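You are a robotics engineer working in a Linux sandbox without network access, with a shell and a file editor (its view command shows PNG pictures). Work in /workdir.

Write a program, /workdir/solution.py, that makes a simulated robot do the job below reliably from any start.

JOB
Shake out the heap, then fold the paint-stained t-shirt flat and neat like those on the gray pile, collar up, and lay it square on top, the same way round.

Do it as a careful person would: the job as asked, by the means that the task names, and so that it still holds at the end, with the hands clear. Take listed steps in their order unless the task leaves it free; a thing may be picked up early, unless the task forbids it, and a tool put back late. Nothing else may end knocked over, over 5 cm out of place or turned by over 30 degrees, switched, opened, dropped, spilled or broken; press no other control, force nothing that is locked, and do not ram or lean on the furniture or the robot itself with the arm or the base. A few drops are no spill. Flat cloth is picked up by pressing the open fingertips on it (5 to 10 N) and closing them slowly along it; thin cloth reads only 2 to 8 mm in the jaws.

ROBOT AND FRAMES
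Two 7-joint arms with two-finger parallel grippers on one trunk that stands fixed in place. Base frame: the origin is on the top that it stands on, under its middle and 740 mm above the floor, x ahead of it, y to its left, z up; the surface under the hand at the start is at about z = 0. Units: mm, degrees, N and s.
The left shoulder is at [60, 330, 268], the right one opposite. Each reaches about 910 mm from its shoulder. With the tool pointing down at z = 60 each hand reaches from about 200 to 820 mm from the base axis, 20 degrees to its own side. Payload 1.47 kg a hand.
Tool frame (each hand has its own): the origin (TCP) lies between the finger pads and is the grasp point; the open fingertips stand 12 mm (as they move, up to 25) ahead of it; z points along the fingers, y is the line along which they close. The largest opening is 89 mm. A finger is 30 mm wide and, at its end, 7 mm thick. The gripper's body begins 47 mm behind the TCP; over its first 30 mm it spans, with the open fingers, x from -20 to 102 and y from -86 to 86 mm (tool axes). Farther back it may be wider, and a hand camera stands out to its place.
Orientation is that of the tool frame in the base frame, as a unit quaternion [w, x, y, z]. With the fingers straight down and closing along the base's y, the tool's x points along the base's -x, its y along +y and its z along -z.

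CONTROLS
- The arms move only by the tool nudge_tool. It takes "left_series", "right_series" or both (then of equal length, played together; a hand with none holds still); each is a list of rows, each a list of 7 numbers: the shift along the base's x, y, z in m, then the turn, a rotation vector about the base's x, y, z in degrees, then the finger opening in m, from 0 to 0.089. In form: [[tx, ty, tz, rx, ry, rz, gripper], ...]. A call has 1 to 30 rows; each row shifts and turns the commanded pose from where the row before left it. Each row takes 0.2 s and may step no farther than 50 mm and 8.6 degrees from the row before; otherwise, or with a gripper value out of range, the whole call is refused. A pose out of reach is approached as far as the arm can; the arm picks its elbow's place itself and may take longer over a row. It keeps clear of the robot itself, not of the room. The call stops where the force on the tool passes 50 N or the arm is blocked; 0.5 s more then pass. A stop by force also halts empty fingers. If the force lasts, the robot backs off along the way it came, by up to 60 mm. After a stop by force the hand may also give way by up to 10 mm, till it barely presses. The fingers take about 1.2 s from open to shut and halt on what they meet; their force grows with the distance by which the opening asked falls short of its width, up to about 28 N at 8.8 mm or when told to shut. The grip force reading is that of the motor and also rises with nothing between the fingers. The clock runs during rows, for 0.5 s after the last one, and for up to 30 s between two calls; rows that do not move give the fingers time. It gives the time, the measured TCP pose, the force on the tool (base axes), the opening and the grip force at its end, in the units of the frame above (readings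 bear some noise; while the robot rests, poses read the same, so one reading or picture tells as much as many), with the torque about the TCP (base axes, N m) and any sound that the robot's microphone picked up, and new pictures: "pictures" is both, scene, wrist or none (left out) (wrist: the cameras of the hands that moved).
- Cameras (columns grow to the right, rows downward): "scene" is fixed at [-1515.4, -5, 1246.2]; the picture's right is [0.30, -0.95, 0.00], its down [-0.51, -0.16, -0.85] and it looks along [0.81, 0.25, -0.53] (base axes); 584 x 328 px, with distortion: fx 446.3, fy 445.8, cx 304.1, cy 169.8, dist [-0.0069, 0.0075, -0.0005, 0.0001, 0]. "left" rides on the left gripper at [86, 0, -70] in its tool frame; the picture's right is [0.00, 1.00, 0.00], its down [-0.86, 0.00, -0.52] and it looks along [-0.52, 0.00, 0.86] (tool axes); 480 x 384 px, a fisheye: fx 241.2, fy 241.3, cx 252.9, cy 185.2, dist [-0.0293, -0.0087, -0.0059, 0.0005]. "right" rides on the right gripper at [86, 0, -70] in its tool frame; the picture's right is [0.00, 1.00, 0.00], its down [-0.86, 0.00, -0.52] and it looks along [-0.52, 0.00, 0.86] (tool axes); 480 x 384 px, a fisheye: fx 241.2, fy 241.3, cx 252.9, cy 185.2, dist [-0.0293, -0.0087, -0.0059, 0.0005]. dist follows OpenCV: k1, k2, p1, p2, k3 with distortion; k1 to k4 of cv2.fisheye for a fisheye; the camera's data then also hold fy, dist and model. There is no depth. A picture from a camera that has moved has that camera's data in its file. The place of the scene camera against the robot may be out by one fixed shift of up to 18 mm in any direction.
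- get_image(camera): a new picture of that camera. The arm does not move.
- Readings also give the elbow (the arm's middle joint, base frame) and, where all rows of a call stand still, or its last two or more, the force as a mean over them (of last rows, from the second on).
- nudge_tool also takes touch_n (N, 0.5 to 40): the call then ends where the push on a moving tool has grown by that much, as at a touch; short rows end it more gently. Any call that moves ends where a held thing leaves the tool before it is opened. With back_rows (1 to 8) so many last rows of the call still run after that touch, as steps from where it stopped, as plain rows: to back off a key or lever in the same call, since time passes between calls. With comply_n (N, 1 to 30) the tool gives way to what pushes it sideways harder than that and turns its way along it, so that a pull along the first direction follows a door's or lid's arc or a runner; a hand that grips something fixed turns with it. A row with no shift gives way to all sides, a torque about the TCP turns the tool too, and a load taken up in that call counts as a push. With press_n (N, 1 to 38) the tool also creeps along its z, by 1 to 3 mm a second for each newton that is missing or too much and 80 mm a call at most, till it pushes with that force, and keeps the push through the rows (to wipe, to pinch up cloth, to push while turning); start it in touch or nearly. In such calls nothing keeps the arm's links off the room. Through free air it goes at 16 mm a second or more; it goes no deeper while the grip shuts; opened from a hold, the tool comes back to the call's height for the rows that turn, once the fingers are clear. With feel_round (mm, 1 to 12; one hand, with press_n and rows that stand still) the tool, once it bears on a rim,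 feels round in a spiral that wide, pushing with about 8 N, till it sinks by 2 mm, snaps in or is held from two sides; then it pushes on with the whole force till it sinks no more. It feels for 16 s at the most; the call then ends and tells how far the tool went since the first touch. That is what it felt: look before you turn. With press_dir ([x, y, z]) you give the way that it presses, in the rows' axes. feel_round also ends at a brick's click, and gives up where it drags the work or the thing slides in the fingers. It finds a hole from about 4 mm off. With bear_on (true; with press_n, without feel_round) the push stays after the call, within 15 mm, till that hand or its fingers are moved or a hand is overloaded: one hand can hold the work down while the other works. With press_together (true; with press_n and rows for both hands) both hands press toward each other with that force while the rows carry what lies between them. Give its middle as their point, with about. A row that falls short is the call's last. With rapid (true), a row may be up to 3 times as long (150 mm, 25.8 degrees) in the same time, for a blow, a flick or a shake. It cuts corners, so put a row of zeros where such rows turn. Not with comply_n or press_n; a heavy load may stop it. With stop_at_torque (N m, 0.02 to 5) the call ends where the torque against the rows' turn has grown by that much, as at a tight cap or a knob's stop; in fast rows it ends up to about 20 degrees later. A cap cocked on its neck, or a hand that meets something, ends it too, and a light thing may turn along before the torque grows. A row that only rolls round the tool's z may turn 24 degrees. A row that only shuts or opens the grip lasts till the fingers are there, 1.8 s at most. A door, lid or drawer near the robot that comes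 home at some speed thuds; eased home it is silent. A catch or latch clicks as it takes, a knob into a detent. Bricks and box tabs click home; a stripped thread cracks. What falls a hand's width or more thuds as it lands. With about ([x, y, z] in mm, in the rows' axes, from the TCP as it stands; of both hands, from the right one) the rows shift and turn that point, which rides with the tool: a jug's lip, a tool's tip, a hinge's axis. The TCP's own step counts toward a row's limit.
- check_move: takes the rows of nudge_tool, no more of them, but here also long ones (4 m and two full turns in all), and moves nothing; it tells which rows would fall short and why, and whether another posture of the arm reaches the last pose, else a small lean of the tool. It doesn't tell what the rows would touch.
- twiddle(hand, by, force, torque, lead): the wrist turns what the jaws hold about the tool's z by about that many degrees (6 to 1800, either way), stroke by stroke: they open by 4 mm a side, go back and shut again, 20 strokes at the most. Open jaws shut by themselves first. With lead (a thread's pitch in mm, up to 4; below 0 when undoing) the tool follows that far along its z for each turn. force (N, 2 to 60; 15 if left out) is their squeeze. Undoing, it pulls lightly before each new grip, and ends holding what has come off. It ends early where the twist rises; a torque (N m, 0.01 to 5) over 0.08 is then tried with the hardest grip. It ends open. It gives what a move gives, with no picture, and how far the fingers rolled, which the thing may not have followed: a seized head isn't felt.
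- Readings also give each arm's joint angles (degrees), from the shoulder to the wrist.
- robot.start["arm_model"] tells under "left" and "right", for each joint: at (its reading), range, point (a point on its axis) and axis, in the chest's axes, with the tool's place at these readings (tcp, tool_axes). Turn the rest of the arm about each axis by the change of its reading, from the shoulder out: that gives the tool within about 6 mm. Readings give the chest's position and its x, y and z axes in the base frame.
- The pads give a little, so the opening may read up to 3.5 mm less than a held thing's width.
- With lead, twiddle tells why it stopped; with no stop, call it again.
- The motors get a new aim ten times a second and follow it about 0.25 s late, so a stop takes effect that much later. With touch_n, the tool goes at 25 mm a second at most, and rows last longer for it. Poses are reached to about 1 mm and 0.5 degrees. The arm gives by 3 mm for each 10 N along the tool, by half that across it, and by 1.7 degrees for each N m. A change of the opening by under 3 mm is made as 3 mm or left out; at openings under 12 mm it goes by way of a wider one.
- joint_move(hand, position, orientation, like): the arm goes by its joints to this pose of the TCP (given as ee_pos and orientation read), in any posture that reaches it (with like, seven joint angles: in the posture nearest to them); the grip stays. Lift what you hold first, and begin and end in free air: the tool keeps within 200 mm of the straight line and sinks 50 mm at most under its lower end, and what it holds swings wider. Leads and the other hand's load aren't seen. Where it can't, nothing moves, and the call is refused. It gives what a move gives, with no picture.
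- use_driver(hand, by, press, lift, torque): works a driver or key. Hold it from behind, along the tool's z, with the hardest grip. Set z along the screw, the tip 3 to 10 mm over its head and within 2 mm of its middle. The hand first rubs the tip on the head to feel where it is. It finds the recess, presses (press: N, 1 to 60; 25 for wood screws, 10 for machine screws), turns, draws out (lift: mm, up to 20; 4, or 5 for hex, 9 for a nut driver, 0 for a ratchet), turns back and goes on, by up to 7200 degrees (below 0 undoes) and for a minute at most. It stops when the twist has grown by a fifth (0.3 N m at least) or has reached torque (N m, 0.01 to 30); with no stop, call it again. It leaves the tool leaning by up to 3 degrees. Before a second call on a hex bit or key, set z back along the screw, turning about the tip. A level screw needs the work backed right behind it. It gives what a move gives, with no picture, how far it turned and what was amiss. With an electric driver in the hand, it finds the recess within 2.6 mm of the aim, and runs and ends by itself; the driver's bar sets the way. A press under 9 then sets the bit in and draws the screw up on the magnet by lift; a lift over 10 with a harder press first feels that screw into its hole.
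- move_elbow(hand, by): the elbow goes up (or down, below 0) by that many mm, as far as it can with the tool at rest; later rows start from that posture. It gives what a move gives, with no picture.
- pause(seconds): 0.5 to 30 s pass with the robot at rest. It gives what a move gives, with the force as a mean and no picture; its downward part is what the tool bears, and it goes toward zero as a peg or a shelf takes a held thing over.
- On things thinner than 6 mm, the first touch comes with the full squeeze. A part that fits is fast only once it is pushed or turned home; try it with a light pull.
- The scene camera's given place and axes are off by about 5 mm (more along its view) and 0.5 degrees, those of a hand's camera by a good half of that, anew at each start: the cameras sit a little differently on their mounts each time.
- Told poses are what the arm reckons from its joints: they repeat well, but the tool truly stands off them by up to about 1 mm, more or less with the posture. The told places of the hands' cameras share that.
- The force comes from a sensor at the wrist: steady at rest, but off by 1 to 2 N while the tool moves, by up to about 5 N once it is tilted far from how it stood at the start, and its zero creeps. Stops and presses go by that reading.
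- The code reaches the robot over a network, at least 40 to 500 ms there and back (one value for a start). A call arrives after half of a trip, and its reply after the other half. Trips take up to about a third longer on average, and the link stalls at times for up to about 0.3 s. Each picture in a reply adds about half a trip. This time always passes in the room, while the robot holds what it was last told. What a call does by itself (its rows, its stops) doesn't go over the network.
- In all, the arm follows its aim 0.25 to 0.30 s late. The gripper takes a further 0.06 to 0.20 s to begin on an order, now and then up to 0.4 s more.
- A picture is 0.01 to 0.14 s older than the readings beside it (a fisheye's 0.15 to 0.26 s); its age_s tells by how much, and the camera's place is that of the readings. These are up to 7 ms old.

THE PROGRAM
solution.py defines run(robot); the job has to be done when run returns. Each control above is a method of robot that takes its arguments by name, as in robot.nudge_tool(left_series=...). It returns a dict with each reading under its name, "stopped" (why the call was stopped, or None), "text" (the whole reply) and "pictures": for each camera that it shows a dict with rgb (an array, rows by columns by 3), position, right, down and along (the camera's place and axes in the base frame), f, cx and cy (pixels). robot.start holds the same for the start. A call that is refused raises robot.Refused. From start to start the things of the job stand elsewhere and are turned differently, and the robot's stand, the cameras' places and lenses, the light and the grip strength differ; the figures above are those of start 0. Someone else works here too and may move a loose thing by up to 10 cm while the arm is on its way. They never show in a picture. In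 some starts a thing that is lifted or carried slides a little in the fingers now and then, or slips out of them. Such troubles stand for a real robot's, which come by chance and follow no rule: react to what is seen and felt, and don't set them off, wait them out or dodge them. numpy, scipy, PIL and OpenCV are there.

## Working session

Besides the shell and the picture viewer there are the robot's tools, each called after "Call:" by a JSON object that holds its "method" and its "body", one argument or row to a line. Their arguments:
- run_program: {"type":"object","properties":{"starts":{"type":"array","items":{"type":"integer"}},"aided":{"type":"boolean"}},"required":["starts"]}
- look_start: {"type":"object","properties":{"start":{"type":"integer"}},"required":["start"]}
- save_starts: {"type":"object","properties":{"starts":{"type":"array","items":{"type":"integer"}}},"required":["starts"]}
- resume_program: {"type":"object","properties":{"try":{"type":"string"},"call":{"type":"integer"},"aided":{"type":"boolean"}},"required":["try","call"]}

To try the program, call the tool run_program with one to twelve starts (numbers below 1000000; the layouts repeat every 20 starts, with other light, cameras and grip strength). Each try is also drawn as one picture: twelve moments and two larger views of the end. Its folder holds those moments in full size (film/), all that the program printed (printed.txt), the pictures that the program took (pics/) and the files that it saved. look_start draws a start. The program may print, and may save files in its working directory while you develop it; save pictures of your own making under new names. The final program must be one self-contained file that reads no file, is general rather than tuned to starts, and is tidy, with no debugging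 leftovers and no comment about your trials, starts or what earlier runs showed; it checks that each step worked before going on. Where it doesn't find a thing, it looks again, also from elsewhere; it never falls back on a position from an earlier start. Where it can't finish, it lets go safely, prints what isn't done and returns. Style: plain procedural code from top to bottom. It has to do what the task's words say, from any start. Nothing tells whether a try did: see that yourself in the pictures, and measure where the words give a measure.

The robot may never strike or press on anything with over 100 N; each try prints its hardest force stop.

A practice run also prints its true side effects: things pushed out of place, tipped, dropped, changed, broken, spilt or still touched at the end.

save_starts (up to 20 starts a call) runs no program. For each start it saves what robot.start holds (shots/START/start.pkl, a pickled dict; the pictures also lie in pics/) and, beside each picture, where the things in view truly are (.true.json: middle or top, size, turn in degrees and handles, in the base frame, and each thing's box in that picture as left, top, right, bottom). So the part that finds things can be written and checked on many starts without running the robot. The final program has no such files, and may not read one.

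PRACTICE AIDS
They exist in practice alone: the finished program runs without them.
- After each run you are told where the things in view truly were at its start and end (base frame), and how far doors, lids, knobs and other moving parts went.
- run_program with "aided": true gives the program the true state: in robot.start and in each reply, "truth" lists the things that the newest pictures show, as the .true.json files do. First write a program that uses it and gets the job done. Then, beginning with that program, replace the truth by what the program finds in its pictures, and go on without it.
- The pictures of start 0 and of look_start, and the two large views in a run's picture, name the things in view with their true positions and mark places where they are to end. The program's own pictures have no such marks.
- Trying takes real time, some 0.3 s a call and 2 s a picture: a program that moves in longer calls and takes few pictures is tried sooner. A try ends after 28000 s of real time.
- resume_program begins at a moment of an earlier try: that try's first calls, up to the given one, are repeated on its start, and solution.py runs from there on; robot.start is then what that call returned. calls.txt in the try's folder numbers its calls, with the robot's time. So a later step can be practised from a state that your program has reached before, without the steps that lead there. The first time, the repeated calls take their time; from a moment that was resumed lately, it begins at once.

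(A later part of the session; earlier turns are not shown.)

```bash
cd /workdir && ls && wc -l lib.py arm.py see.py fit.py job.py dbg.py && cat b.sh && cat job.py
```

```text
a1.py
act.py
arm.py
b.sh
dbg.py
dry.py
dry2.py
e.py
e007.py
e010.py
f1.py
f2.py
f3.py
f4.py
fake.py
fall.sh
fit.py
ikm.py
jl.py
job.py
kin.py
lib.py
lib0.py
mkstate.py
mont.py
off.py
old
pics
pv.py
r1.py
r2.py
rp.py
runs
see.py
shots
show.py
solution.py
start0
state.py
t1.py
t10.py
t11.py
t2.py
t3.py
t4.py
t5.py
t6.py
t7.py
t8.py
t9.py
tmp
v
vis.py
  108 lib.py
  194 arm.py
  170 see.py
   57 fit.py
  434 job.py
   63 dbg.py
 1026 total
cat lib.py arm.py see.py fit.py job.py dbg.py "$@" > solution.py
# ---------------------------------------------------------------- shaking out

STAND = {'left': (430, 130, 480), 'right': (430, -270, 480)}


def stand_at(place, heading=0.0):
    """Waypoints to a place from which the hand's camera overlooks the table."""
    return [at(place, heading, 12 * unit(heading), 89), at()]


def first_look():
    """Find the pile, and the paint spots on the table, which are not to be taken for cloth."""
    for place in ((400, 330, 490), (400, 470, 560), (330, 250, 560)):
        move({'left': stand_at(place), 'right': stand_at((400, -100, 490))})
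        pic = shot('left')
        S['pile'] = find_pile(pic)
        if S['pile'] is not None:
            break
    else:
        raise Trouble('the pile was not found')
    print('pile', np.round(S['pile']))  #D
    spots, large = np.zeros(GX.shape, bool), np.zeros(GX.shape, bool)
    for pic in (pic, shot('right')):
        gray = not_wood(*top_view(pic)) & ~pile_shadow(pic, 4)
        spots |= gray
        for piece in pieces(gray, 4000):
            large |= piece
    S['spots'] = morph(spots & ~morph(large, cv2.MORPH_DILATE, 10), cv2.MORPH_DILATE, 6)


def within_reach(hand):
    """Where on the table that hand can pinch, however it is turned."""
    near_pile = morph(polygon(box_corners(S['pile'])), cv2.MORPH_DILATE, 45)
    roomy = (np.hypot(GX - 60, np.abs(GY) - 330) > 200) & (GX > 190) & (GX < 636) & (GY > -365)
    return (np.hypot(GX - 60, GY - SHOULDER[hand][1]) < 825) & roomy & TABLE & ~near_pile


def tip_of(hand, cloth, direction, inset):
    """The point nearest to the cloth's farthest tip that the hand can pinch, and a heading for that."""
    points, good = points_of(morph(cloth, cv2.MORPH_OPEN, 6)), points_of(morph(cloth, cv2.MORPH_ERODE, 8) & within_reach(hand))
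    if not len(good):
        raise Trouble('no cloth within reach of the %s hand' % hand)
    end = points[np.argmax(points @ unit(direction))]
    along = bearing(end - points[np.linalg.norm(points - end, axis=1) < 60].mean(0))
    point = good[np.argmin(np.linalg.norm(good - end + inset * unit(along), axis=1))]
    off = wrap(along - handy(hand, point), 180)
    upright = np.linalg.norm(lean_for(hand, (*point, 0))) < 15
    return point, handy(hand, point) + upright * np.sign(off) * max(0, abs(off) - 35)


def pinch_tip(hand, direction, zone=TABLE, z=8.0):
    """Pinch the tip of the shirt that lies farthest in that direction; the hand starts where it overlooks it."""
    stand = S['pose'][hand].copy()
    for attempt in range(3):
        view = look([hand], z)
        point, heading = tip_of(hand, view['cloth'] & zone, direction, 22 + 10 * attempt)
        dbg_draw(view, 'tip', [point])  #D
        move({hand: pinch_path(hand, point, heading, level=-attempt, above=160)})
        dbg_log('pinched')  #D
        if holds(hand):
            return
        move({hand: [at(grip=60, rows=2), at(z=160)] + stand_at(stand[:3], stand[3])})
    raise Trouble('the %s hand gets no hold' % hand)


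def hang_and_shake(hand):
    heading, y = -35 * SIDE[hand], 60 * SIDE[hand]
    move_holding({hand: [at(z=130), at((440, y, 540), heading), at((460, y, 830))]})
    shake([hand], (0, -60, -80), 2)


def take_two_tips():
    """Hang the shirt from any point, then from its lowest tip, and take the tip that is lowest then with the other hand."""
    move({'left': stand_at((400, 250, 490)), 'right': stand_at((400, -140, 490))})
    cloth = look(z=20)['cloth']
    if not cloth.any():
        raise Trouble('the shirt was not found')
    hand = max(HANDS, key=lambda h: (cloth & within_reach(h)).sum() * (3 if h == 'left' else 1))
    if hand == 'left':
        move({'left': stand_at((400, 100, 490)), 'right': [at((500, -350, 620), 0, (40, 0))]})
    else:
        move({'left': stand_at((400, 350, 480))})
    pinch_tip(hand, 0, z=20)
    hang_and_shake(hand)
    move_holding({hand: [at((460, -270, 230), handy(hand, (460, -270))), at((450, -300, 90))]})
    if hand == 'left':
        move({'left': [at(grip=60, rows=2), at(z=200), at((420, 50, 380)), at((400, 330, 480), 0)], 'right': [at()] * 3 + stand_at((430, -160, 480))})
    else:
        move({'right': [at(grip=60, rows=2), at(z=200)] + stand_at((430, -160, 480))})
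    pinch_tip('right', 90)
    hang_and_shake('right')
    move({'right': [at((480, -340, 430), 0), at(z=345)], 'left': [at()] + stand_at((400, 100, 490), -20)})
    pinch_tip('left', 90)


def gap_between():
    return np.linalg.norm(S['pose']['left'][:3] - S['pose']['right'][:3])


def draw_taut(stride):
    """Move the left hand away from the right one till the cloth between them pulls; returns how far it went."""
    (x, y, z), slack, pull, gone = S['pose']['left'][:3], S['reply']['right_wrist_force'][1], 0.0, 0.0
    while pull < 1.5 and gap_between() < 720:
        gone += stride if pull < 0.6 else stride / 2
        move_holding({'left': [at((x, y + gone, z))]})
        pull = S['reply']['right_wrist_force'][1] - slack
        dbg_log('gap %.0f pull %.1f' % (gap_between(), pull))  #D
    if pull > 2.5:
        gone -= min(stride / 2, 6 * (pull - 1.5))
        move_holding({'left': [at((x, y + gone, z))]})
    return gone


def spread_and_shake():
    """Lift the shirt with both hands, draw it taut between them and shake it."""
    gap = max(gap_between() - 10, 220)

    def pair(x, z):
        return at((x, gap - 370, z), 80), at((x, -370, z), 35)
    rise = tuple(at(z=max(S['pose'][hand][2], 120)) for hand in HANDS) if gap < 300 else (at(), at())
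    move_holding(both(rise, pair(540, 480), pair(600, 680), (at(), at())))
    draw_taut(44)
    shake(HANDS, (0, 0, -100), 2)
    dbg_scene()  #D


def lay_across():
    """Draw the hanging shirt over the table toward the robot, still holding it."""
    y = S['pose']['left'][1]
    pairs = [(at((x, y, z), lean=(lean, 0)), at((x + more, -370, z), lean=(lean, 0))) for x, z, more, lean in ((690, 450, 0, 0), (300, 240, 30, 10))]
    move_holding(both(*pairs, (at(), at())), 65)


def draw_in(view):
    """Raise the hands till the shirt's far end is well on the table."""
    for _ in range(3):
        far = GX[view['cloth']].max(initial=0)
        if far < 640:
            break
        rise = 100 if far > 655 else 50
        move_holding({hand: [at(z=S['pose'][hand][2] + rise), at()] for hand in HANDS}, 50)
        view = look()
    return view


def take_far_corner(hand, direction):
    """One hand lets go and takes a corner at the shirt's far end, while the other keeps its hold."""
    stand = stand_at((450, -20, 480), -15) if hand == 'left' else stand_at((450, -110, 480), 10)
    move({hand: [at(z=150), at(grip=60, rows=2), at(z=260)] + stand, OTHER[hand]: [at(z=150)]})
    pinch_tip(hand, direction, GX > 380, 3.0)


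def shake_out():
    """Go from corner to corner till the left hand has a sleeve, and the right one the hem on that side."""
    take_two_tips()
    turns = []
    for _ in range(7):
        spread_and_shake()
        narrow = gap_between() < 545
        if narrow:
            lay_sideways(corner_hold())
        else:
            lay_across()
        view = look()
        axis = ribs(view, GX > 400)
        if narrow and axis is not None and abs(axis - 105) < 25:
            zone = across(layout()) > 90
            (fit, amiss), (_, reverse) = (fit_shirt(view, zone, axis + turn + np.arange(-6, 7, 3)) for turn in (0, 180))
            print('   held fit', np.round(fit), amiss, reverse)  #D
            dbg_draw(view, 'held', lines=[on_shirt(fit, OUTLINE)])  #D
            if amiss < min(8000, reverse):
                return fold_over(layout(), corner_hold(), 70, -FOLD, 90)
        dbg_draw(view, 'laid')  #D
        draw_in(view)
        if axis is not None and abs(wrap(axis - 20 * narrow, 180)) < 27:
            turns.append(('right', 50))
        else:
            turns.append(('right', 0) if turns[-2:] == [('left', 0)] * 2 else ('left', 0))
        print('   turn', turns[-1])  #D
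        take_far_corner(*turns[-1])
    raise Trouble('the shirt does not open out')


# ---------------------------------------------------------------- folding
# A hold on one side of the shirt is: how much further out the left hand has it than the right one,
# how far from the hem the left and the right hand have it, and their headings from the shirt's axis.

FOLD = 136.0
TAB = 28.0


def layout():
    """Where the shirt is folded: between the wall and the pile, the collar toward the pile."""
    far, near = box_corners(S['pile'])[1:3]
    y = np.clip(np.interp(355, [near[0], far[0]], [near[1], far[1]]) - 720, -470, -430)
    return np.array([np.interp(y, [-470, -440], [378, 412]), y, np.interp(y, [-470, -440], [97, 101])])


def across(fit):
    """For each cell of the map, how far it lies beyond the shirt's middle line."""
    return in_pattern(fit, np.dstack([GX, GY]))[..., 0]


def corner_hold():
    return [100.0, 15 + np.sqrt(max(gap_between(), 150) ** 2 - 100 ** 2), 15.0, -32, -32]


def side_pair(fit, hold, u, z, slope=90, lean=0.0):
    """Waypoints for a hold: the right hand at u across and z high, the left one further along the cloth's slope."""
    du, dz = hold[0] * unit(slope)
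    upper, lower = on_shirt(fit, [(u + du, hold[1]), (u, hold[2])])
    lean = lean * unit(fit[2] - 90)
    return at((*upper, z + dz), fit[2] + hold[3], lean), at((*lower, z), fit[2] + hold[4], lean + off_the_wall(fit, lower))


def off_the_wall(fit, place):
    return -np.interp(place[1], [-460, -380], [22, 0]) * unit(fit[2])


def lay_sideways(hold):
    """Draw the shirt, which hangs from one side, over the table's far edge toward the robot, still holding it."""
    fit = layout()
    outside = np.array([725, fit[1] + 12, 90])
    if hold[0]:
        pairs = [side_pair(outside, hold, 0, 540), side_pair(outside, hold, 0, 380), side_pair(fit, hold, 130, 290, 105), side_pair(fit, hold, -70, 225, 112, 12)]
    else:
        pairs = [side_pair(outside, hold, 0, 570), side_pair(outside, hold, 0, 300), side_pair(fit, hold, 130, 200), side_pair(fit, hold, -40, 80), side_pair(fit, hold, 12 - FOLD, 12)]
    move_holding(both(*pairs, (at(), at())), 55)
    dbg_log('laid')  #D


def let_go(level, away):
    move({hand: release_path(hand, level, away) + stand_at(STAND[hand]) for hand in HANDS})


def fold_over(fit, hold, flap, line, start):
    """Carry the held side, flap wide at the hem, over a line along the shirt, from the slope start on, and let it go."""
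    side, pairs = np.sign(line), []
    for angle in np.arange(start, 181, 30):
        share = angle / 180
        u, z = line + side * (flap * unit(angle)[0] + 16 * share), 0.85 * flap * unit(angle)[1] + 8 + 10 * share
        pairs.append(side_pair(fit, hold, u, z, angle if side > 0 else 180 - angle, (10 if side > 0 else -30) * share ** 2))
    move_holding(both(*pairs), 40)
    dbg_log('folded')  #D
    let_go(11, -side * unit(fit[2] - 90))


def look_flat():
    """The shirt as it lies with its near side folded: the view, the fit of the rest, and the area amiss there."""
    view = look()
    axis = ribs(view, GX > 350)
    fit, amiss = fit_shirt(view, across(layout()) > -40, np.arange(-8, 9, 4) + (layout()[2] if axis is None else axis))
    print('   flat fit', np.round(fit), amiss, 'stains', stains(view), 'layout', layout())  #D
    dbg_draw(view, 'flat', lines=[on_shirt(fit, OUTLINE)])  #D
    if amiss > 15000 or abs(fit[2] - layout()[2]) > 25:
        raise Trouble('the shirt does not lie flat')
    return view, fit, amiss


def edge_along(view, fit, start, end):
    """How far along a line of the pattern, which starts on the cloth, the cloth reaches; NaN where its edge is hidden."""
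    length = np.linalg.norm(np.subtract(end, start))
    columns, rows = np.round(cell_of(on_shirt(fit, np.linspace(start, end, int(length) + 1)))).astype(int).T
    rows, columns = np.clip(rows, 0, GX.shape[0] - 1), np.clip(columns, 0, GX.shape[1] - 1)
    reach = np.flatnonzero(view['cloth'][rows, columns]).max(initial=0)
    return float(reach) if view['known'][rows, columns][reach:reach + 24].any() and TABLE[rows, columns][reach:reach + 8].all() else np.nan


def hem_and_top(view, fit, u):
    """Where the cloth begins and ends at u across; the pattern stands in for a hidden edge."""
    seen = np.array([200 - edge_along(view, fit, (u, 200), (u, -80)), 400 + edge_along(view, fit, (u, 400), (u, 730))])
    return np.where(np.isnan(seen), [0, np.interp(abs(u), *np.array(HALF[6:3:-1]).T)], seen)


def pinch_side(fit, places, opening, outward):
    """Pinch the shirt at two places of its pattern, closing across it; the hold, or None."""
    paths = {}
    for hand, point, turn in zip(HANDS, on_shirt(fit, places), (-180, 0)):
        if point[0] + (1 + outward) * opening / 2 > 672 or point[1] < -468:
            raise Trouble('the shirt lies too far out')
        paths[hand] = pinch_path(hand, point, fit[2] + turn, opening, -1.5, outward * unit(fit[2] - 90), off_the_wall(fit, point) / 2)
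    move(paths)
    dbg_log('side')  #D
    if all(map(holds, HANDS)):
        return [places[0][0] - places[1][0], places[0][1], places[1][1], -180, 0]
    let_go(3, np.zeros(2))
    return None


def far_corners(view, fit):
    """The places just inside the far sleeve's tip and the hem's far corner, as far as they lie on the table."""
    places = np.array([(324, 506), (194, hem_and_top(view, fit, 205)[0] + 22)], float)
    places[:, 0] -= np.maximum(0, on_shirt(fit, places)[:, 0] - 618) / unit(fit[2] - 90)[0]
    return places


def hang_by_side(fit, hold, u):
    """Lift the shirt by its far side, held at u across, draw it taut and shake it."""
    high = np.array([600, layout()[1] + 25, 90])
    slack = [hold[0], hold[1] - 15, *hold[2:]]
    move_holding(both(side_pair(fit, hold, u - 20, 100, 70), side_pair(high, slack, -60, 400), side_pair(high, slack, 0, 620), (at(), at())))
    hold[1] += draw_taut(14) - 15
    shake(HANDS, (0, 0, -90), 1)
    dbg_scene()  #D


def turn_over(fit, hold, u):
    """Lift the shirt by its far side and lay it down on its other face."""
    hang_by_side(fit, hold, u)
    lay_sideways(hold)
    if hold[0]:
        fold_over(layout(), hold, 55, -FOLD, 90)
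    else:
        let_go(11, -0.6 * unit(layout()[2] - 90))


def lay_strip(hold):
    """The shirt hangs from a fold line. Draw its lower side onto the table, then lay the body back over it, the held flap underneath."""
    fit = np.array([458, max(layout()[1], -462), 94])
    outside = np.array([725, fit[1] + 12, 90])
    inward = [side_pair(outside, hold, 0, 570), side_pair(outside, hold, 0, 300), side_pair(fit, hold, 60, 240), side_pair(fit, hold, -FOLD - 120, 205)]
    move_holding(both(*inward), 55)
    dbg_log('inward')  #D
    dbg_scene()  #D
    move_holding(both(*(side_pair(fit, hold, u, z) for u, z in ((-FOLD - 50, 228), (-FOLD + 5, 215), (FOLD - TAB - 35, 38), (FOLD - TAB, 14)))), 40)
    dbg_log('outward')  #D
    let_go(13, 0.6 * unit(fit[2] - 90))
    return fit


def look_strip(fit):
    """The place of the folded strip, its width, and whether it is straight."""
    view, heights = look(z=8), np.linspace(40, 600, 15)
    near, far = (np.array([side * edge_along(view, fit, (0, v), (260 * side, v)) for v in heights]) for side in (-1, 1))
    seen = ~np.isnan(near + far)
    if seen.sum() < 8:
        raise Trouble('the folded shirt is not in view')
    slope, middle = np.polyfit(heights[seen], (near + far)[seen] / 2, 1)
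    fit = np.r_[on_shirt(fit, (middle, 0)), fit[2] - np.degrees(np.arctan(slope))]
    ends = np.array([hem_and_top(view, fit, u) for u in (-105, -40, 0, 40, 105)])
    fit[:2] = on_shirt(fit, (0, np.median(ends[1:4, 1]) - 669))
    widths = (far - near)[seen]
    print('   strip', np.round(fit), np.round(near).tolist(), np.round(far).tolist(), np.round(widths).tolist(), ends.T.tolist())  #D
    dbg_draw(view, 'strip', lines=[on_shirt(fit, OUTLINE)])  #D
    dbg_scene()  #D
    return fit, np.median(widths), True


def fold_sides():
    """Turn the shirt over by a side's fold line till it lies flat on its back; then fold both sides under."""
    for _ in range(8):
        view, fit, amiss = look_flat()
        hem, top = hem_and_top(view, fit, FOLD)
        print('   hem top', hem, top)  #D
        on_line = top > 612
        places = np.array([(FOLD, top - 28), (FOLD, hem + 22)]) if on_line else far_corners(view, fit)
        hold = pinch_side(fit, places, *((2 * TAB, 0) if on_line else (50, 1)))
        if hold and on_line and stains(view) > 350 and amiss < 2500 and hem < 15:
            hang_by_side(fit, hold, FOLD)
            fit, breadth, straight = look_strip(lay_strip(hold))
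            if straight:
                return fit, breadth
        elif hold:
            turn_over(fit, hold, places[1, 0])
    raise Trouble('the sides do not fold straight')


# ---------------------------------------------------------------- stacking

WAIST = 322.0


def stack(fit, breadth):
    """Lift the strip by its waist, which folds it in half, and draw it onto the pile, the collar trailing on top."""
    move({'left': stand_at((S['pile'][0] - 50, S['pile'][1], 490))})
    pile = find_pile(shot('left'))
    pile = S['pile'] = S['pile'] if pile is None else pile
    half = breadth / 2 - 20
    move({'left': stand_at(STAND['left'])})
    move({hand: pinch_path(hand, on_shirt(fit, (SIDE[hand] * half, WAIST)), fit[2] - 90, 2 * TAB, -1, above=150) for hand in HANDS})
    dbg_log('waist')  #D
    raise_elbows()

    def pair(middle, axis, z):
        return tuple(at((*middle + SIDE[hand] * half * unit(axis + 90), z), axis + 90) for hand in HANDS)

    def on_pile(along, z):
        return pair(pile[:2] + along * unit(pile[2]), pile[2], z + PILE_TOP)
    middle, far = on_shirt(fit, (0, WAIST)), pile[3] / 2 + 3 - TAB
    move_holding(both(pair(middle, fit[2] - 180, 370), pair(middle + [0, 90], -45, 425)), 45)
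    dbg_scene()  #D
    move_holding(both(pair(np.array([380.0, 200]), pile[2] - 10, 425), on_pile(far - 345, 375), (at(rows=4), at())), 45)
    dbg_log('hanging')  #D
    dbg_scene()  #D
    move_holding(both(on_pile(far - 335, 290), on_pile(far - 215, 185)), 35)
    dbg_scene()  #D
    move_holding(both(on_pile(far - 80, 70), on_pile(far, 24)), 30)
    dbg_log('down')  #D
    dbg_scene()  #D
    move({hand: release_path(hand, PILE_TOP + 20, 0.5 * unit(pile[2])) for hand in HANDS})
    move({'left': [at((*pile[:2] + [0, 60], 300))] + stand_at((pile[0] - 50, pile[1], 490)), 'right': [at((480, 170, 300))] + stand_at((430, -130, 480))})
    dbg_end()  #D


def put_down():
    """Whatever is held is set down on the middle of the table, and both hands stand back."""
    for _ in range(3):
        try:
            move({hand: [at(z=max(S['pose'][hand][2], 200))] for hand in HANDS}, 40)
            held = [hand for hand in HANDS if holds(hand)]
            if held:
                places = {hand: (380, -100 + SIDE[hand] * (110 if len(held) == 2 else 0)) for hand in held}
                paths = {hand: [at(z=500), at((*places[hand], 500), 0), at(z=100)] for hand in held}
                move({hand: paths.get(hand, [at((430, 300 * SIDE[hand], 480), 0)]) for hand in HANDS}, 60)
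            move({hand: [at(grip=60, rows=2), at(z=300)] + stand_at(STAND[hand]) for hand in HANDS})
            return
        except (Trouble, S['robot'].Refused):
            continue


def run(robot):
    begin(robot)
    first_look()
    for attempt in range(2):
        try:
            shake_out()
            stack(*fold_sides())
            return
        except (Trouble, robot.Refused) as trouble:
            print('Starting over:', trouble)
            dbg_scene()  #D
            if S['reply']['t'] > 130: return  #D
            put_down()
    print('Not done: the shirt is not folded on the pile.')
```

```bash
cd /workdir && cat lib.py arm.py
```

```text
"""Shake out the t-shirt, fold it and lay it on the pile.

A pose is [x, y, z of the fingertips, heading of the hand camera's side, lean toward x, lean toward y, grip].
A fit is the place of the flat shirt: [x, y of the hem's middle, bearing from hem to collar].
"""
import cv2
import numpy as np
from scipy.ndimage import minimum_filter1d
from scipy.optimize import least_squares
from scipy.spatial.transform import Rotation as Rot

HANDS = ('left', 'right')
OTHER = {'left': 'right', 'right': 'left'}
SIDE = {'left': 1.0, 'right': -1.0}
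SHOULDER = {hand: np.array([60.0, 330 * SIDE[hand], 268]) for hand in HANDS}
WALL = -500.0
MAST = np.array([[48.0, 0, 0], [-190, 0, 830]])
LEANS = np.array(sorted(((x, y) for x in np.arange(-100, 101, 2.5) for y in np.arange(-100, 101, 2.5)), key=np.linalg.norm))
S = {}


class Trouble(Exception):
    """A step did not work."""


# ---------------------------------------------------------------- poses

def unit(degrees):
    return np.array([np.cos(np.radians(degrees)), np.sin(np.radians(degrees))])


def bearing(vector):
    return float(np.degrees(np.arctan2(vector[1], vector[0])))


def wrap(degrees, period=360.0):
    return (degrees + period / 2) % period - period / 2


def handy(hand, place):
    """The heading at which the wrist is in the middle of its range."""
    return bearing(np.asarray(place[:2]) - SHOULDER[hand][:2])


def tip(opening):
    """How far the fingertips stand ahead of the TCP."""
    return np.interp(opening, [0, 30, 50, 70, 89], [25, 24.5, 22, 18, 12])


def turn_of(pose):
    heading, x, y = np.asarray(pose, float).T[3:6]
    return Rot.from_rotvec(np.array([y, -x, 0 * x]).T, degrees=True) * Rot.from_rotvec(180 * np.array([*unit(heading / 2), 0 * x]).T, degrees=True)


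def tcp_of(pose):
    return pose[..., :3] - turn_of(pose).apply([0, 0, 1]) * tip(pose[..., 6:])


def lean_for(hand, place, wanted=(0, 0)):
    """The lean nearest to the wanted one at which the arm is neither stretched nor cramped."""
    leans = LEANS + wanted
    size = np.radians(np.linalg.norm(leans, axis=1, keepdims=True))
    axes = np.hstack([np.radians(leans) * np.sinc(size / np.pi), -np.cos(size)])
    wrist = np.asarray(place) - SHOULDER[hand] - 272 * axes
    aside = wrist - axes * (wrist * axes).sum(1, keepdims=True)
    wrist -= 76 * aside / (np.linalg.norm(aside, axis=1, keepdims=True) + 1e-9)
    span, out = np.linalg.norm(wrist, axis=1), wrist[:, :2] @ unit(handy(hand, place))
    amiss = np.maximum.reduce([span - np.interp(place[2], [60, 200], [615, 575]), 235 - span, 120 - out - (hand == 'left') * np.clip(place[2] - 400, 0, 200)])
    return leans[np.argmax(amiss <= max(0, amiss.min() + 4))]


def measured(hand):
    w, x, y, z = S['reply'][hand + '_orientation']
    return np.array(S['reply'][hand + '_ee_pos'], float), Rot.from_quat([x, y, z, w])


def joints(hand):
    return np.array(S['reply'][hand + '_joint angles'], float)


def width(hand):
    return S['reply'][hand + '_gripper_width']


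def holds(hand):
    return S['pose'][hand][6] == 0 and width(hand) > 0.8


def take_readings(hand):
    """Let the measured pose be the commanded one."""
    place, turn = S['aim'][hand] = measured(hand)
    pose, z = S['pose'][hand], turn.apply([0, 0, 1])
    lean = np.degrees(np.arccos(np.clip(-z[2], -1, 1))) * unit(bearing(z))
    heading = bearing((Rot.from_rotvec([-lean[1], lean[0], 0], degrees=True) * turn).apply([1, 0, 0]))
    pose[:6] = [*place + tip(pose[6]) * z, pose[3] + wrap(heading - pose[3]), *lean]


def begin(robot):
    S.update(robot=robot, reply=robot.start, pose={}, aim={}, chest=np.array(robot.start['chest position'], float))
    S['arms'] = {h: {k: np.array(v, float) for k, v in robot.start['arm_model'][h].items()} for h in HANDS}
    for hand in HANDS:
        S['arms'][hand]['axis'] /= np.linalg.norm(S['arms'][hand]['axis'], axis=1, keepdims=True)
        heading = handy(hand, measured(hand)[0]) + SIDE[hand] * joints(hand)[6]
        S['pose'][hand] = np.array([0, 0, 0, heading, 0, 0, 0 if width(hand) < 20 else width(hand)], float)
        take_readings(hand)
    dbg_begin(robot)  #D


# ---------------------------------------------------------------- keeping the elbows off the wall and the mast

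def cross(a, b):
    return a[..., [1, 2, 0]] * b[..., [2, 0, 1]] - a[..., [2, 0, 1]] * b[..., [1, 2, 0]]


def chain(hand, q):
    """Tool place and axes, and each joint's point and axis, at the joint angles q (one posture or several)."""
    model = S['arms'][hand]
    angles, spin = np.radians(q - model['at'])[..., None, None], cross(np.eye(3), model['axis'][:, None])
    owns = np.eye(3) + np.sin(angles) * spin + (1 - np.cos(angles)) * (spin @ spin)
    turn, place, points, axes = np.eye(3), model['point'][0] + S['chest'] + 0 * q[..., :3], [], []
    for k, link in enumerate(np.diff([*model['point'], model['tcp']], axis=0)):
        turn = turn @ owns[..., k, :, :]
        points.append(place)
        axes.append(turn @ model['axis'][k])
        place = place + turn @ link
    return place, turn @ model['tool_axes'].T, np.stack(points, -2), np.stack(axes, -2)


def follow(hand, postures, goal, aim, swing=0.0):
    """One step of least joint motion toward a tool pose, as the arm takes it; swing moves the elbow aside meanwhile."""
    place, turn, points, axes = chain(hand, postures)
    error = np.hstack([goal - place, 150 * cross(turn.transpose(0, 2, 1), aim.T).sum(1)])
    error *= np.minimum(1, 60 / (np.linalg.norm(error, axis=1, keepdims=True) + 1e-9))
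    effects = np.concatenate([cross(axes, place[:, None] - points), 300 * axes], 2)
    change = np.degrees(effects @ np.linalg.solve(effects.transpose(0, 2, 1) @ effects + 200 * np.eye(6), error[..., None]))[..., 0]
    if np.any(swing):
        idle = np.linalg.svd(effects)[0][..., -1]
        drift = (idle[:, :3, None] * cross(axes[:, :3], points[:, 3:4] - points[:, :3])).sum(1)
        change += idle * (swing * np.sign((drift * cross(points[:, 4] - points[:, 0], points[:, 3] - points[:, 0])).sum(1)))[:, None]
    return np.clip(postures + change, *S['arms'][hand]['range'].T), points, axes


def clearance(hand, postures, points, axes):
    """How far elbow, forearm and wrist stay from the wall, the mast and the other arm's side, and the rolling joints from their stops."""
    elbow, wrist = points[:, 3], points[:, 4]
    bulge = elbow + 115 * SIDE[hand] * axes[:, 3]
    beads = np.array([bulge, bulge + 0.4 * (wrist - bulge), elbow, (elbow + wrist) / 2, wrist])
    along = (MAST[1] - MAST[0]) / np.linalg.norm(MAST[1] - MAST[0])
    room = np.minimum(beads[..., 1] - WALL, np.linalg.norm(cross(beads - MAST[0], along), axis=2) - 30) - np.array([[20], [30], [55], [55], [80]])
    own_side = SIDE[hand] * elbow[:, 1] - np.clip(0.5 * SIDE[hand] * wrist[:, 1] - 60, -100, 100)
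    return np.minimum.reduce([room.min(0), own_side, 2 * (S['arms'][hand]['range'][::2, 1] - np.abs(postures[:, ::2])).min(1)])


def keep_clear(hand, poses, least):
    """Swing the elbow aside if these poses would bring the arm near something; False if no posture leaves the least room."""
    poses = np.array(poses)
    way = np.r_[0, np.cumsum(np.maximum(np.linalg.norm(np.diff(poses[:, :3], axis=0), axis=1), 4 * np.linalg.norm(np.diff(poses[:, 3:6], axis=0), axis=1)) + 1e-3)]
    fine = np.array([np.interp(np.linspace(0, way[-1], int(way[-1] / 22) + 2), way, column) for column in poses.T]).T
    goals, aims = tcp_of(fine), turn_of(fine).as_matrix()
    swings, own = np.arange(-30, 31), 30
    postures = np.tile(joints(hand), (len(swings), 1))
    for share in [0.3] * 12 + [0]:
        postures, points, axes = follow(hand, postures, goals[0], aims[0], share * swings)
    ahead, gaps, heights, now = postures, np.inf, points[:, 3, 2], clearance(hand, postures, points, axes)
    for goal, aim in zip([*goals[1:], goals[-1]], [*aims[1:], aims[-1]]):
        last, (ahead, points, axes) = ahead, follow(hand, ahead, goal, aim)
        gaps = np.minimum(gaps, clearance(hand, last, points, axes))
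    gaps = minimum_filter1d(gaps, 3)
    if gaps[own] > 10:
        return True
    scores, steady = np.full(len(swings), -np.inf), {}
    for k, swing in enumerate(swings):
        passed = np.linspace(own, k, abs(swing) + 1).astype(int)
        rises = np.diff(heights[passed])
        steady[k] = (rises > 1.2).all() or (rises < -1.2).all()
        if (steady[k] or poses[0, 2] > 110) and now[passed].min() > min(now[own], 8) - 3:
            scores[k] = min(gaps[k], 28) - 0.15 * abs(postures[k, 0]) - 0.2 * abs(swing) - 3 * (swing != 0)
    best = scores.argmax()
    if gaps[best] < 10: print('   TIGHT', hand, np.round(gaps[[own, best]]), np.round(poses[0]), np.round(poses[-1]))  #D
    if gaps[best] < least or best == own:
        return gaps[best] >= least
    if steady[best]:
        S['reply'] = S['robot'].move_elbow(hand=hand, by=float(heights[best] - heights[own]))
    else:
        place, turn = S['aim'][hand]
        S['reply'] = S['robot'].joint_move(hand=hand, position=place.tolist(), orientation=np.roll(turn.as_quat(), 1).tolist(), like=postures[best].tolist())
    dbg_keep(S['reply'])  #D
    print('   swivel', hand, swings[best], np.round(gaps[[own, best]]), 'elbow' if steady[best] else 'joint', 'j1', round(postures[best, 0]), 'err', np.abs(joints(hand) - postures[best]).max().round())  #D
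    return True


def raise_elbows():
    for hand in HANDS:
        S['reply'] = S['robot'].move_elbow(hand=hand, by=150.0)
        dbg_keep(S['reply'])  #D
        print('   elbow', hand, np.round(joints(hand)))  #D


# ---------------------------------------------------------------- moving

def at(place=None, heading=None, lean=None, grip=None, z=None, rows=1):
    """A waypoint. What is left out stays, but at a new place the hand stands upright if it can."""
    x, y, height = (None,) * 3 if place is None else (*place, None)[:3]
    if lean is None:
        lean = (None, None) if place is None else (0, 0)
    return np.array([x, y, height if z is None else z, heading, *lean, grip], float), rows


def poses_along(paths, step):
    """The pose after each row for hands that go through their waypoints side by side."""
    poses = {hand: [S['pose'][hand]] for hand in paths}
    for k in range(max(map(len, paths.values()))):
        goals, rows = {}, 1
        for hand, path in paths.items():
            (given, least), here = path[k] if k < len(path) else at(), poses[hand][-1]
            goal = goals[hand] = np.where(np.isnan(given), here, given)
            if not np.isnan(given[:6]).all():
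                goal[3] = np.clip(goal[3], handy(hand, goal) - 160, handy(hand, goal) + 160)
                goal[4:6] = lean_for(hand, goal[:3], goal[4:6])
            rows = max(rows, least, int(np.ceil(max(np.linalg.norm(goal[:3] - here[:3]) / step, np.linalg.norm(goal[3:6] - here[3:6]) / 14))))
        for hand in paths:
            poses[hand] += list(np.linspace(poses[hand][-1], goals[hand], rows + 1)[1:])
    return poses


def row_to(hand, pose):
    place, turn = S['aim'][hand]
    shift, spin = tcp_of(pose) - place, (turn_of(pose) * turn.inv()).as_rotvec(degrees=True)
    shift *= min(1, 149.5 / (np.linalg.norm(shift) + 1e-9))
    spin *= min(1, 25.6 / (np.linalg.norm(spin) + 1e-9))
    if np.linalg.norm(shift) < 0.02 and np.linalg.norm(spin) < 0.01:
        shift, spin = np.zeros(3), np.zeros(3)
    S['pose'][hand], S['aim'][hand] = pose.copy(), (place + shift, Rot.from_rotvec(spin, degrees=True) * turn)
    return [*map(float, shift / 1000), *map(float, spin), float(np.clip(pose[6], 0, 89)) / 1000]


def play(poses):
    """Send the rows to these poses, in parts if they are many or need more than one posture."""
    rows = len(next(iter(poses.values()))) - 1
    if rows > 30 or not all(keep_clear(hand, poses[hand], 8 if rows > 4 else -10) for hand in poses):
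        if rows <= 4:
            raise Trouble('an arm has no room')
        play({hand: part[:rows // 2 + 1] for hand, part in poses.items()})
        play({hand: part[rows // 2:] for hand, part in poses.items()})
        return
    series = {hand + '_series': [row_to(hand, pose) for pose in part[1:]] for hand, part in poses.items()}
    reply = S['reply'] = S['robot'].nudge_tool(rapid=True, **series)
    dbg_keep(reply)  #D
    if reply['stopped'] or 'out of reach' in reply['text']:
        dbg_off()  #D
        for hand, part in poses.items():
            S['pose'][hand][6] = 0 if width(hand) < 15 and 0 in (part[0][6], part[-1][6]) else width(hand)
            take_readings(hand)
        if reply['stopped'] or any(np.linalg.norm((S['pose'][hand] - part[-1])[[0, 1, 2, 6]]) > 12 for hand, part in poses.items()):
            raise Trouble(reply['stopped'] or 'a hand fell short')


def move(paths, step=80.0):
    """Take the hands through their waypoints, at most step mm in a row."""
    play(poses_along(paths, step))


def move_holding(paths, step=80.0):
    move(paths, step)
    if not all(holds(hand) for hand in paths):
        raise Trouble('the shirt slipped out')


def both(*pairs):
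    """Paths for both hands from (left, right) pairs of waypoints."""
    return {hand: [pair[k] for pair in pairs] for k, hand in enumerate(HANDS)}


def shake(hands, stroke, times):
    paths = {}
    for hand in hands:
        place, lean = S['pose'][hand][:3], S['pose'][hand][4:6]
        paths[hand] = [at(place + stroke, lean=lean), at(), at(place, lean=lean), at()] * times + [at()]
    move_holding(paths, 145)


def fingers_at(point, level, heading, lean, opening):
    """A waypoint at which the fingers' lowest edge is at that level."""
    axes = turn_of([0, 0, 0, heading, *lean]).as_matrix()
    return at((*point, level + 13 * abs(axes[2, 0]) + (opening / 2 + 3) * abs(axes[2, 1])), heading, lean, opening)


def pinch_path(hand, point, heading, opening=60.0, level=0.0, outward=(0, 0), lean=(0, 0), above=120.0):
    """Press the open fingertips on the cloth and close them along it. With outward, the inner finger stays at the point."""
    lean = lean_for(hand, (*point, level + 5), lean)

    def fingers(gap, height=0.0):
        return fingers_at(point + np.multiply(outward, gap / 2), level + height, heading, lean, gap)
    return [fingers(opening, h) for h in (above, 30, 8, 0, 0)] + [fingers(gap) for gap in np.linspace(opening, 0, 6)[1:]] + [at()]


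def release_path(hand, level, away, steps=((6, 0, 12), (12, 0, 24), (18, 0, 36), (18, 0, 36), (40, 14, 36), (60, 110, 36))):
    """Let go of an edge that has been set down, and leave upward and along away, so that it falls that way."""
    place, heading, lean = S['pose'][hand][:2], S['pose'][hand][3], S['pose'][hand][4:6]
    return [fingers_at(place + shift * np.asarray(away), level + rise, heading, lean, gap) for shift, rise, gap in steps]
```

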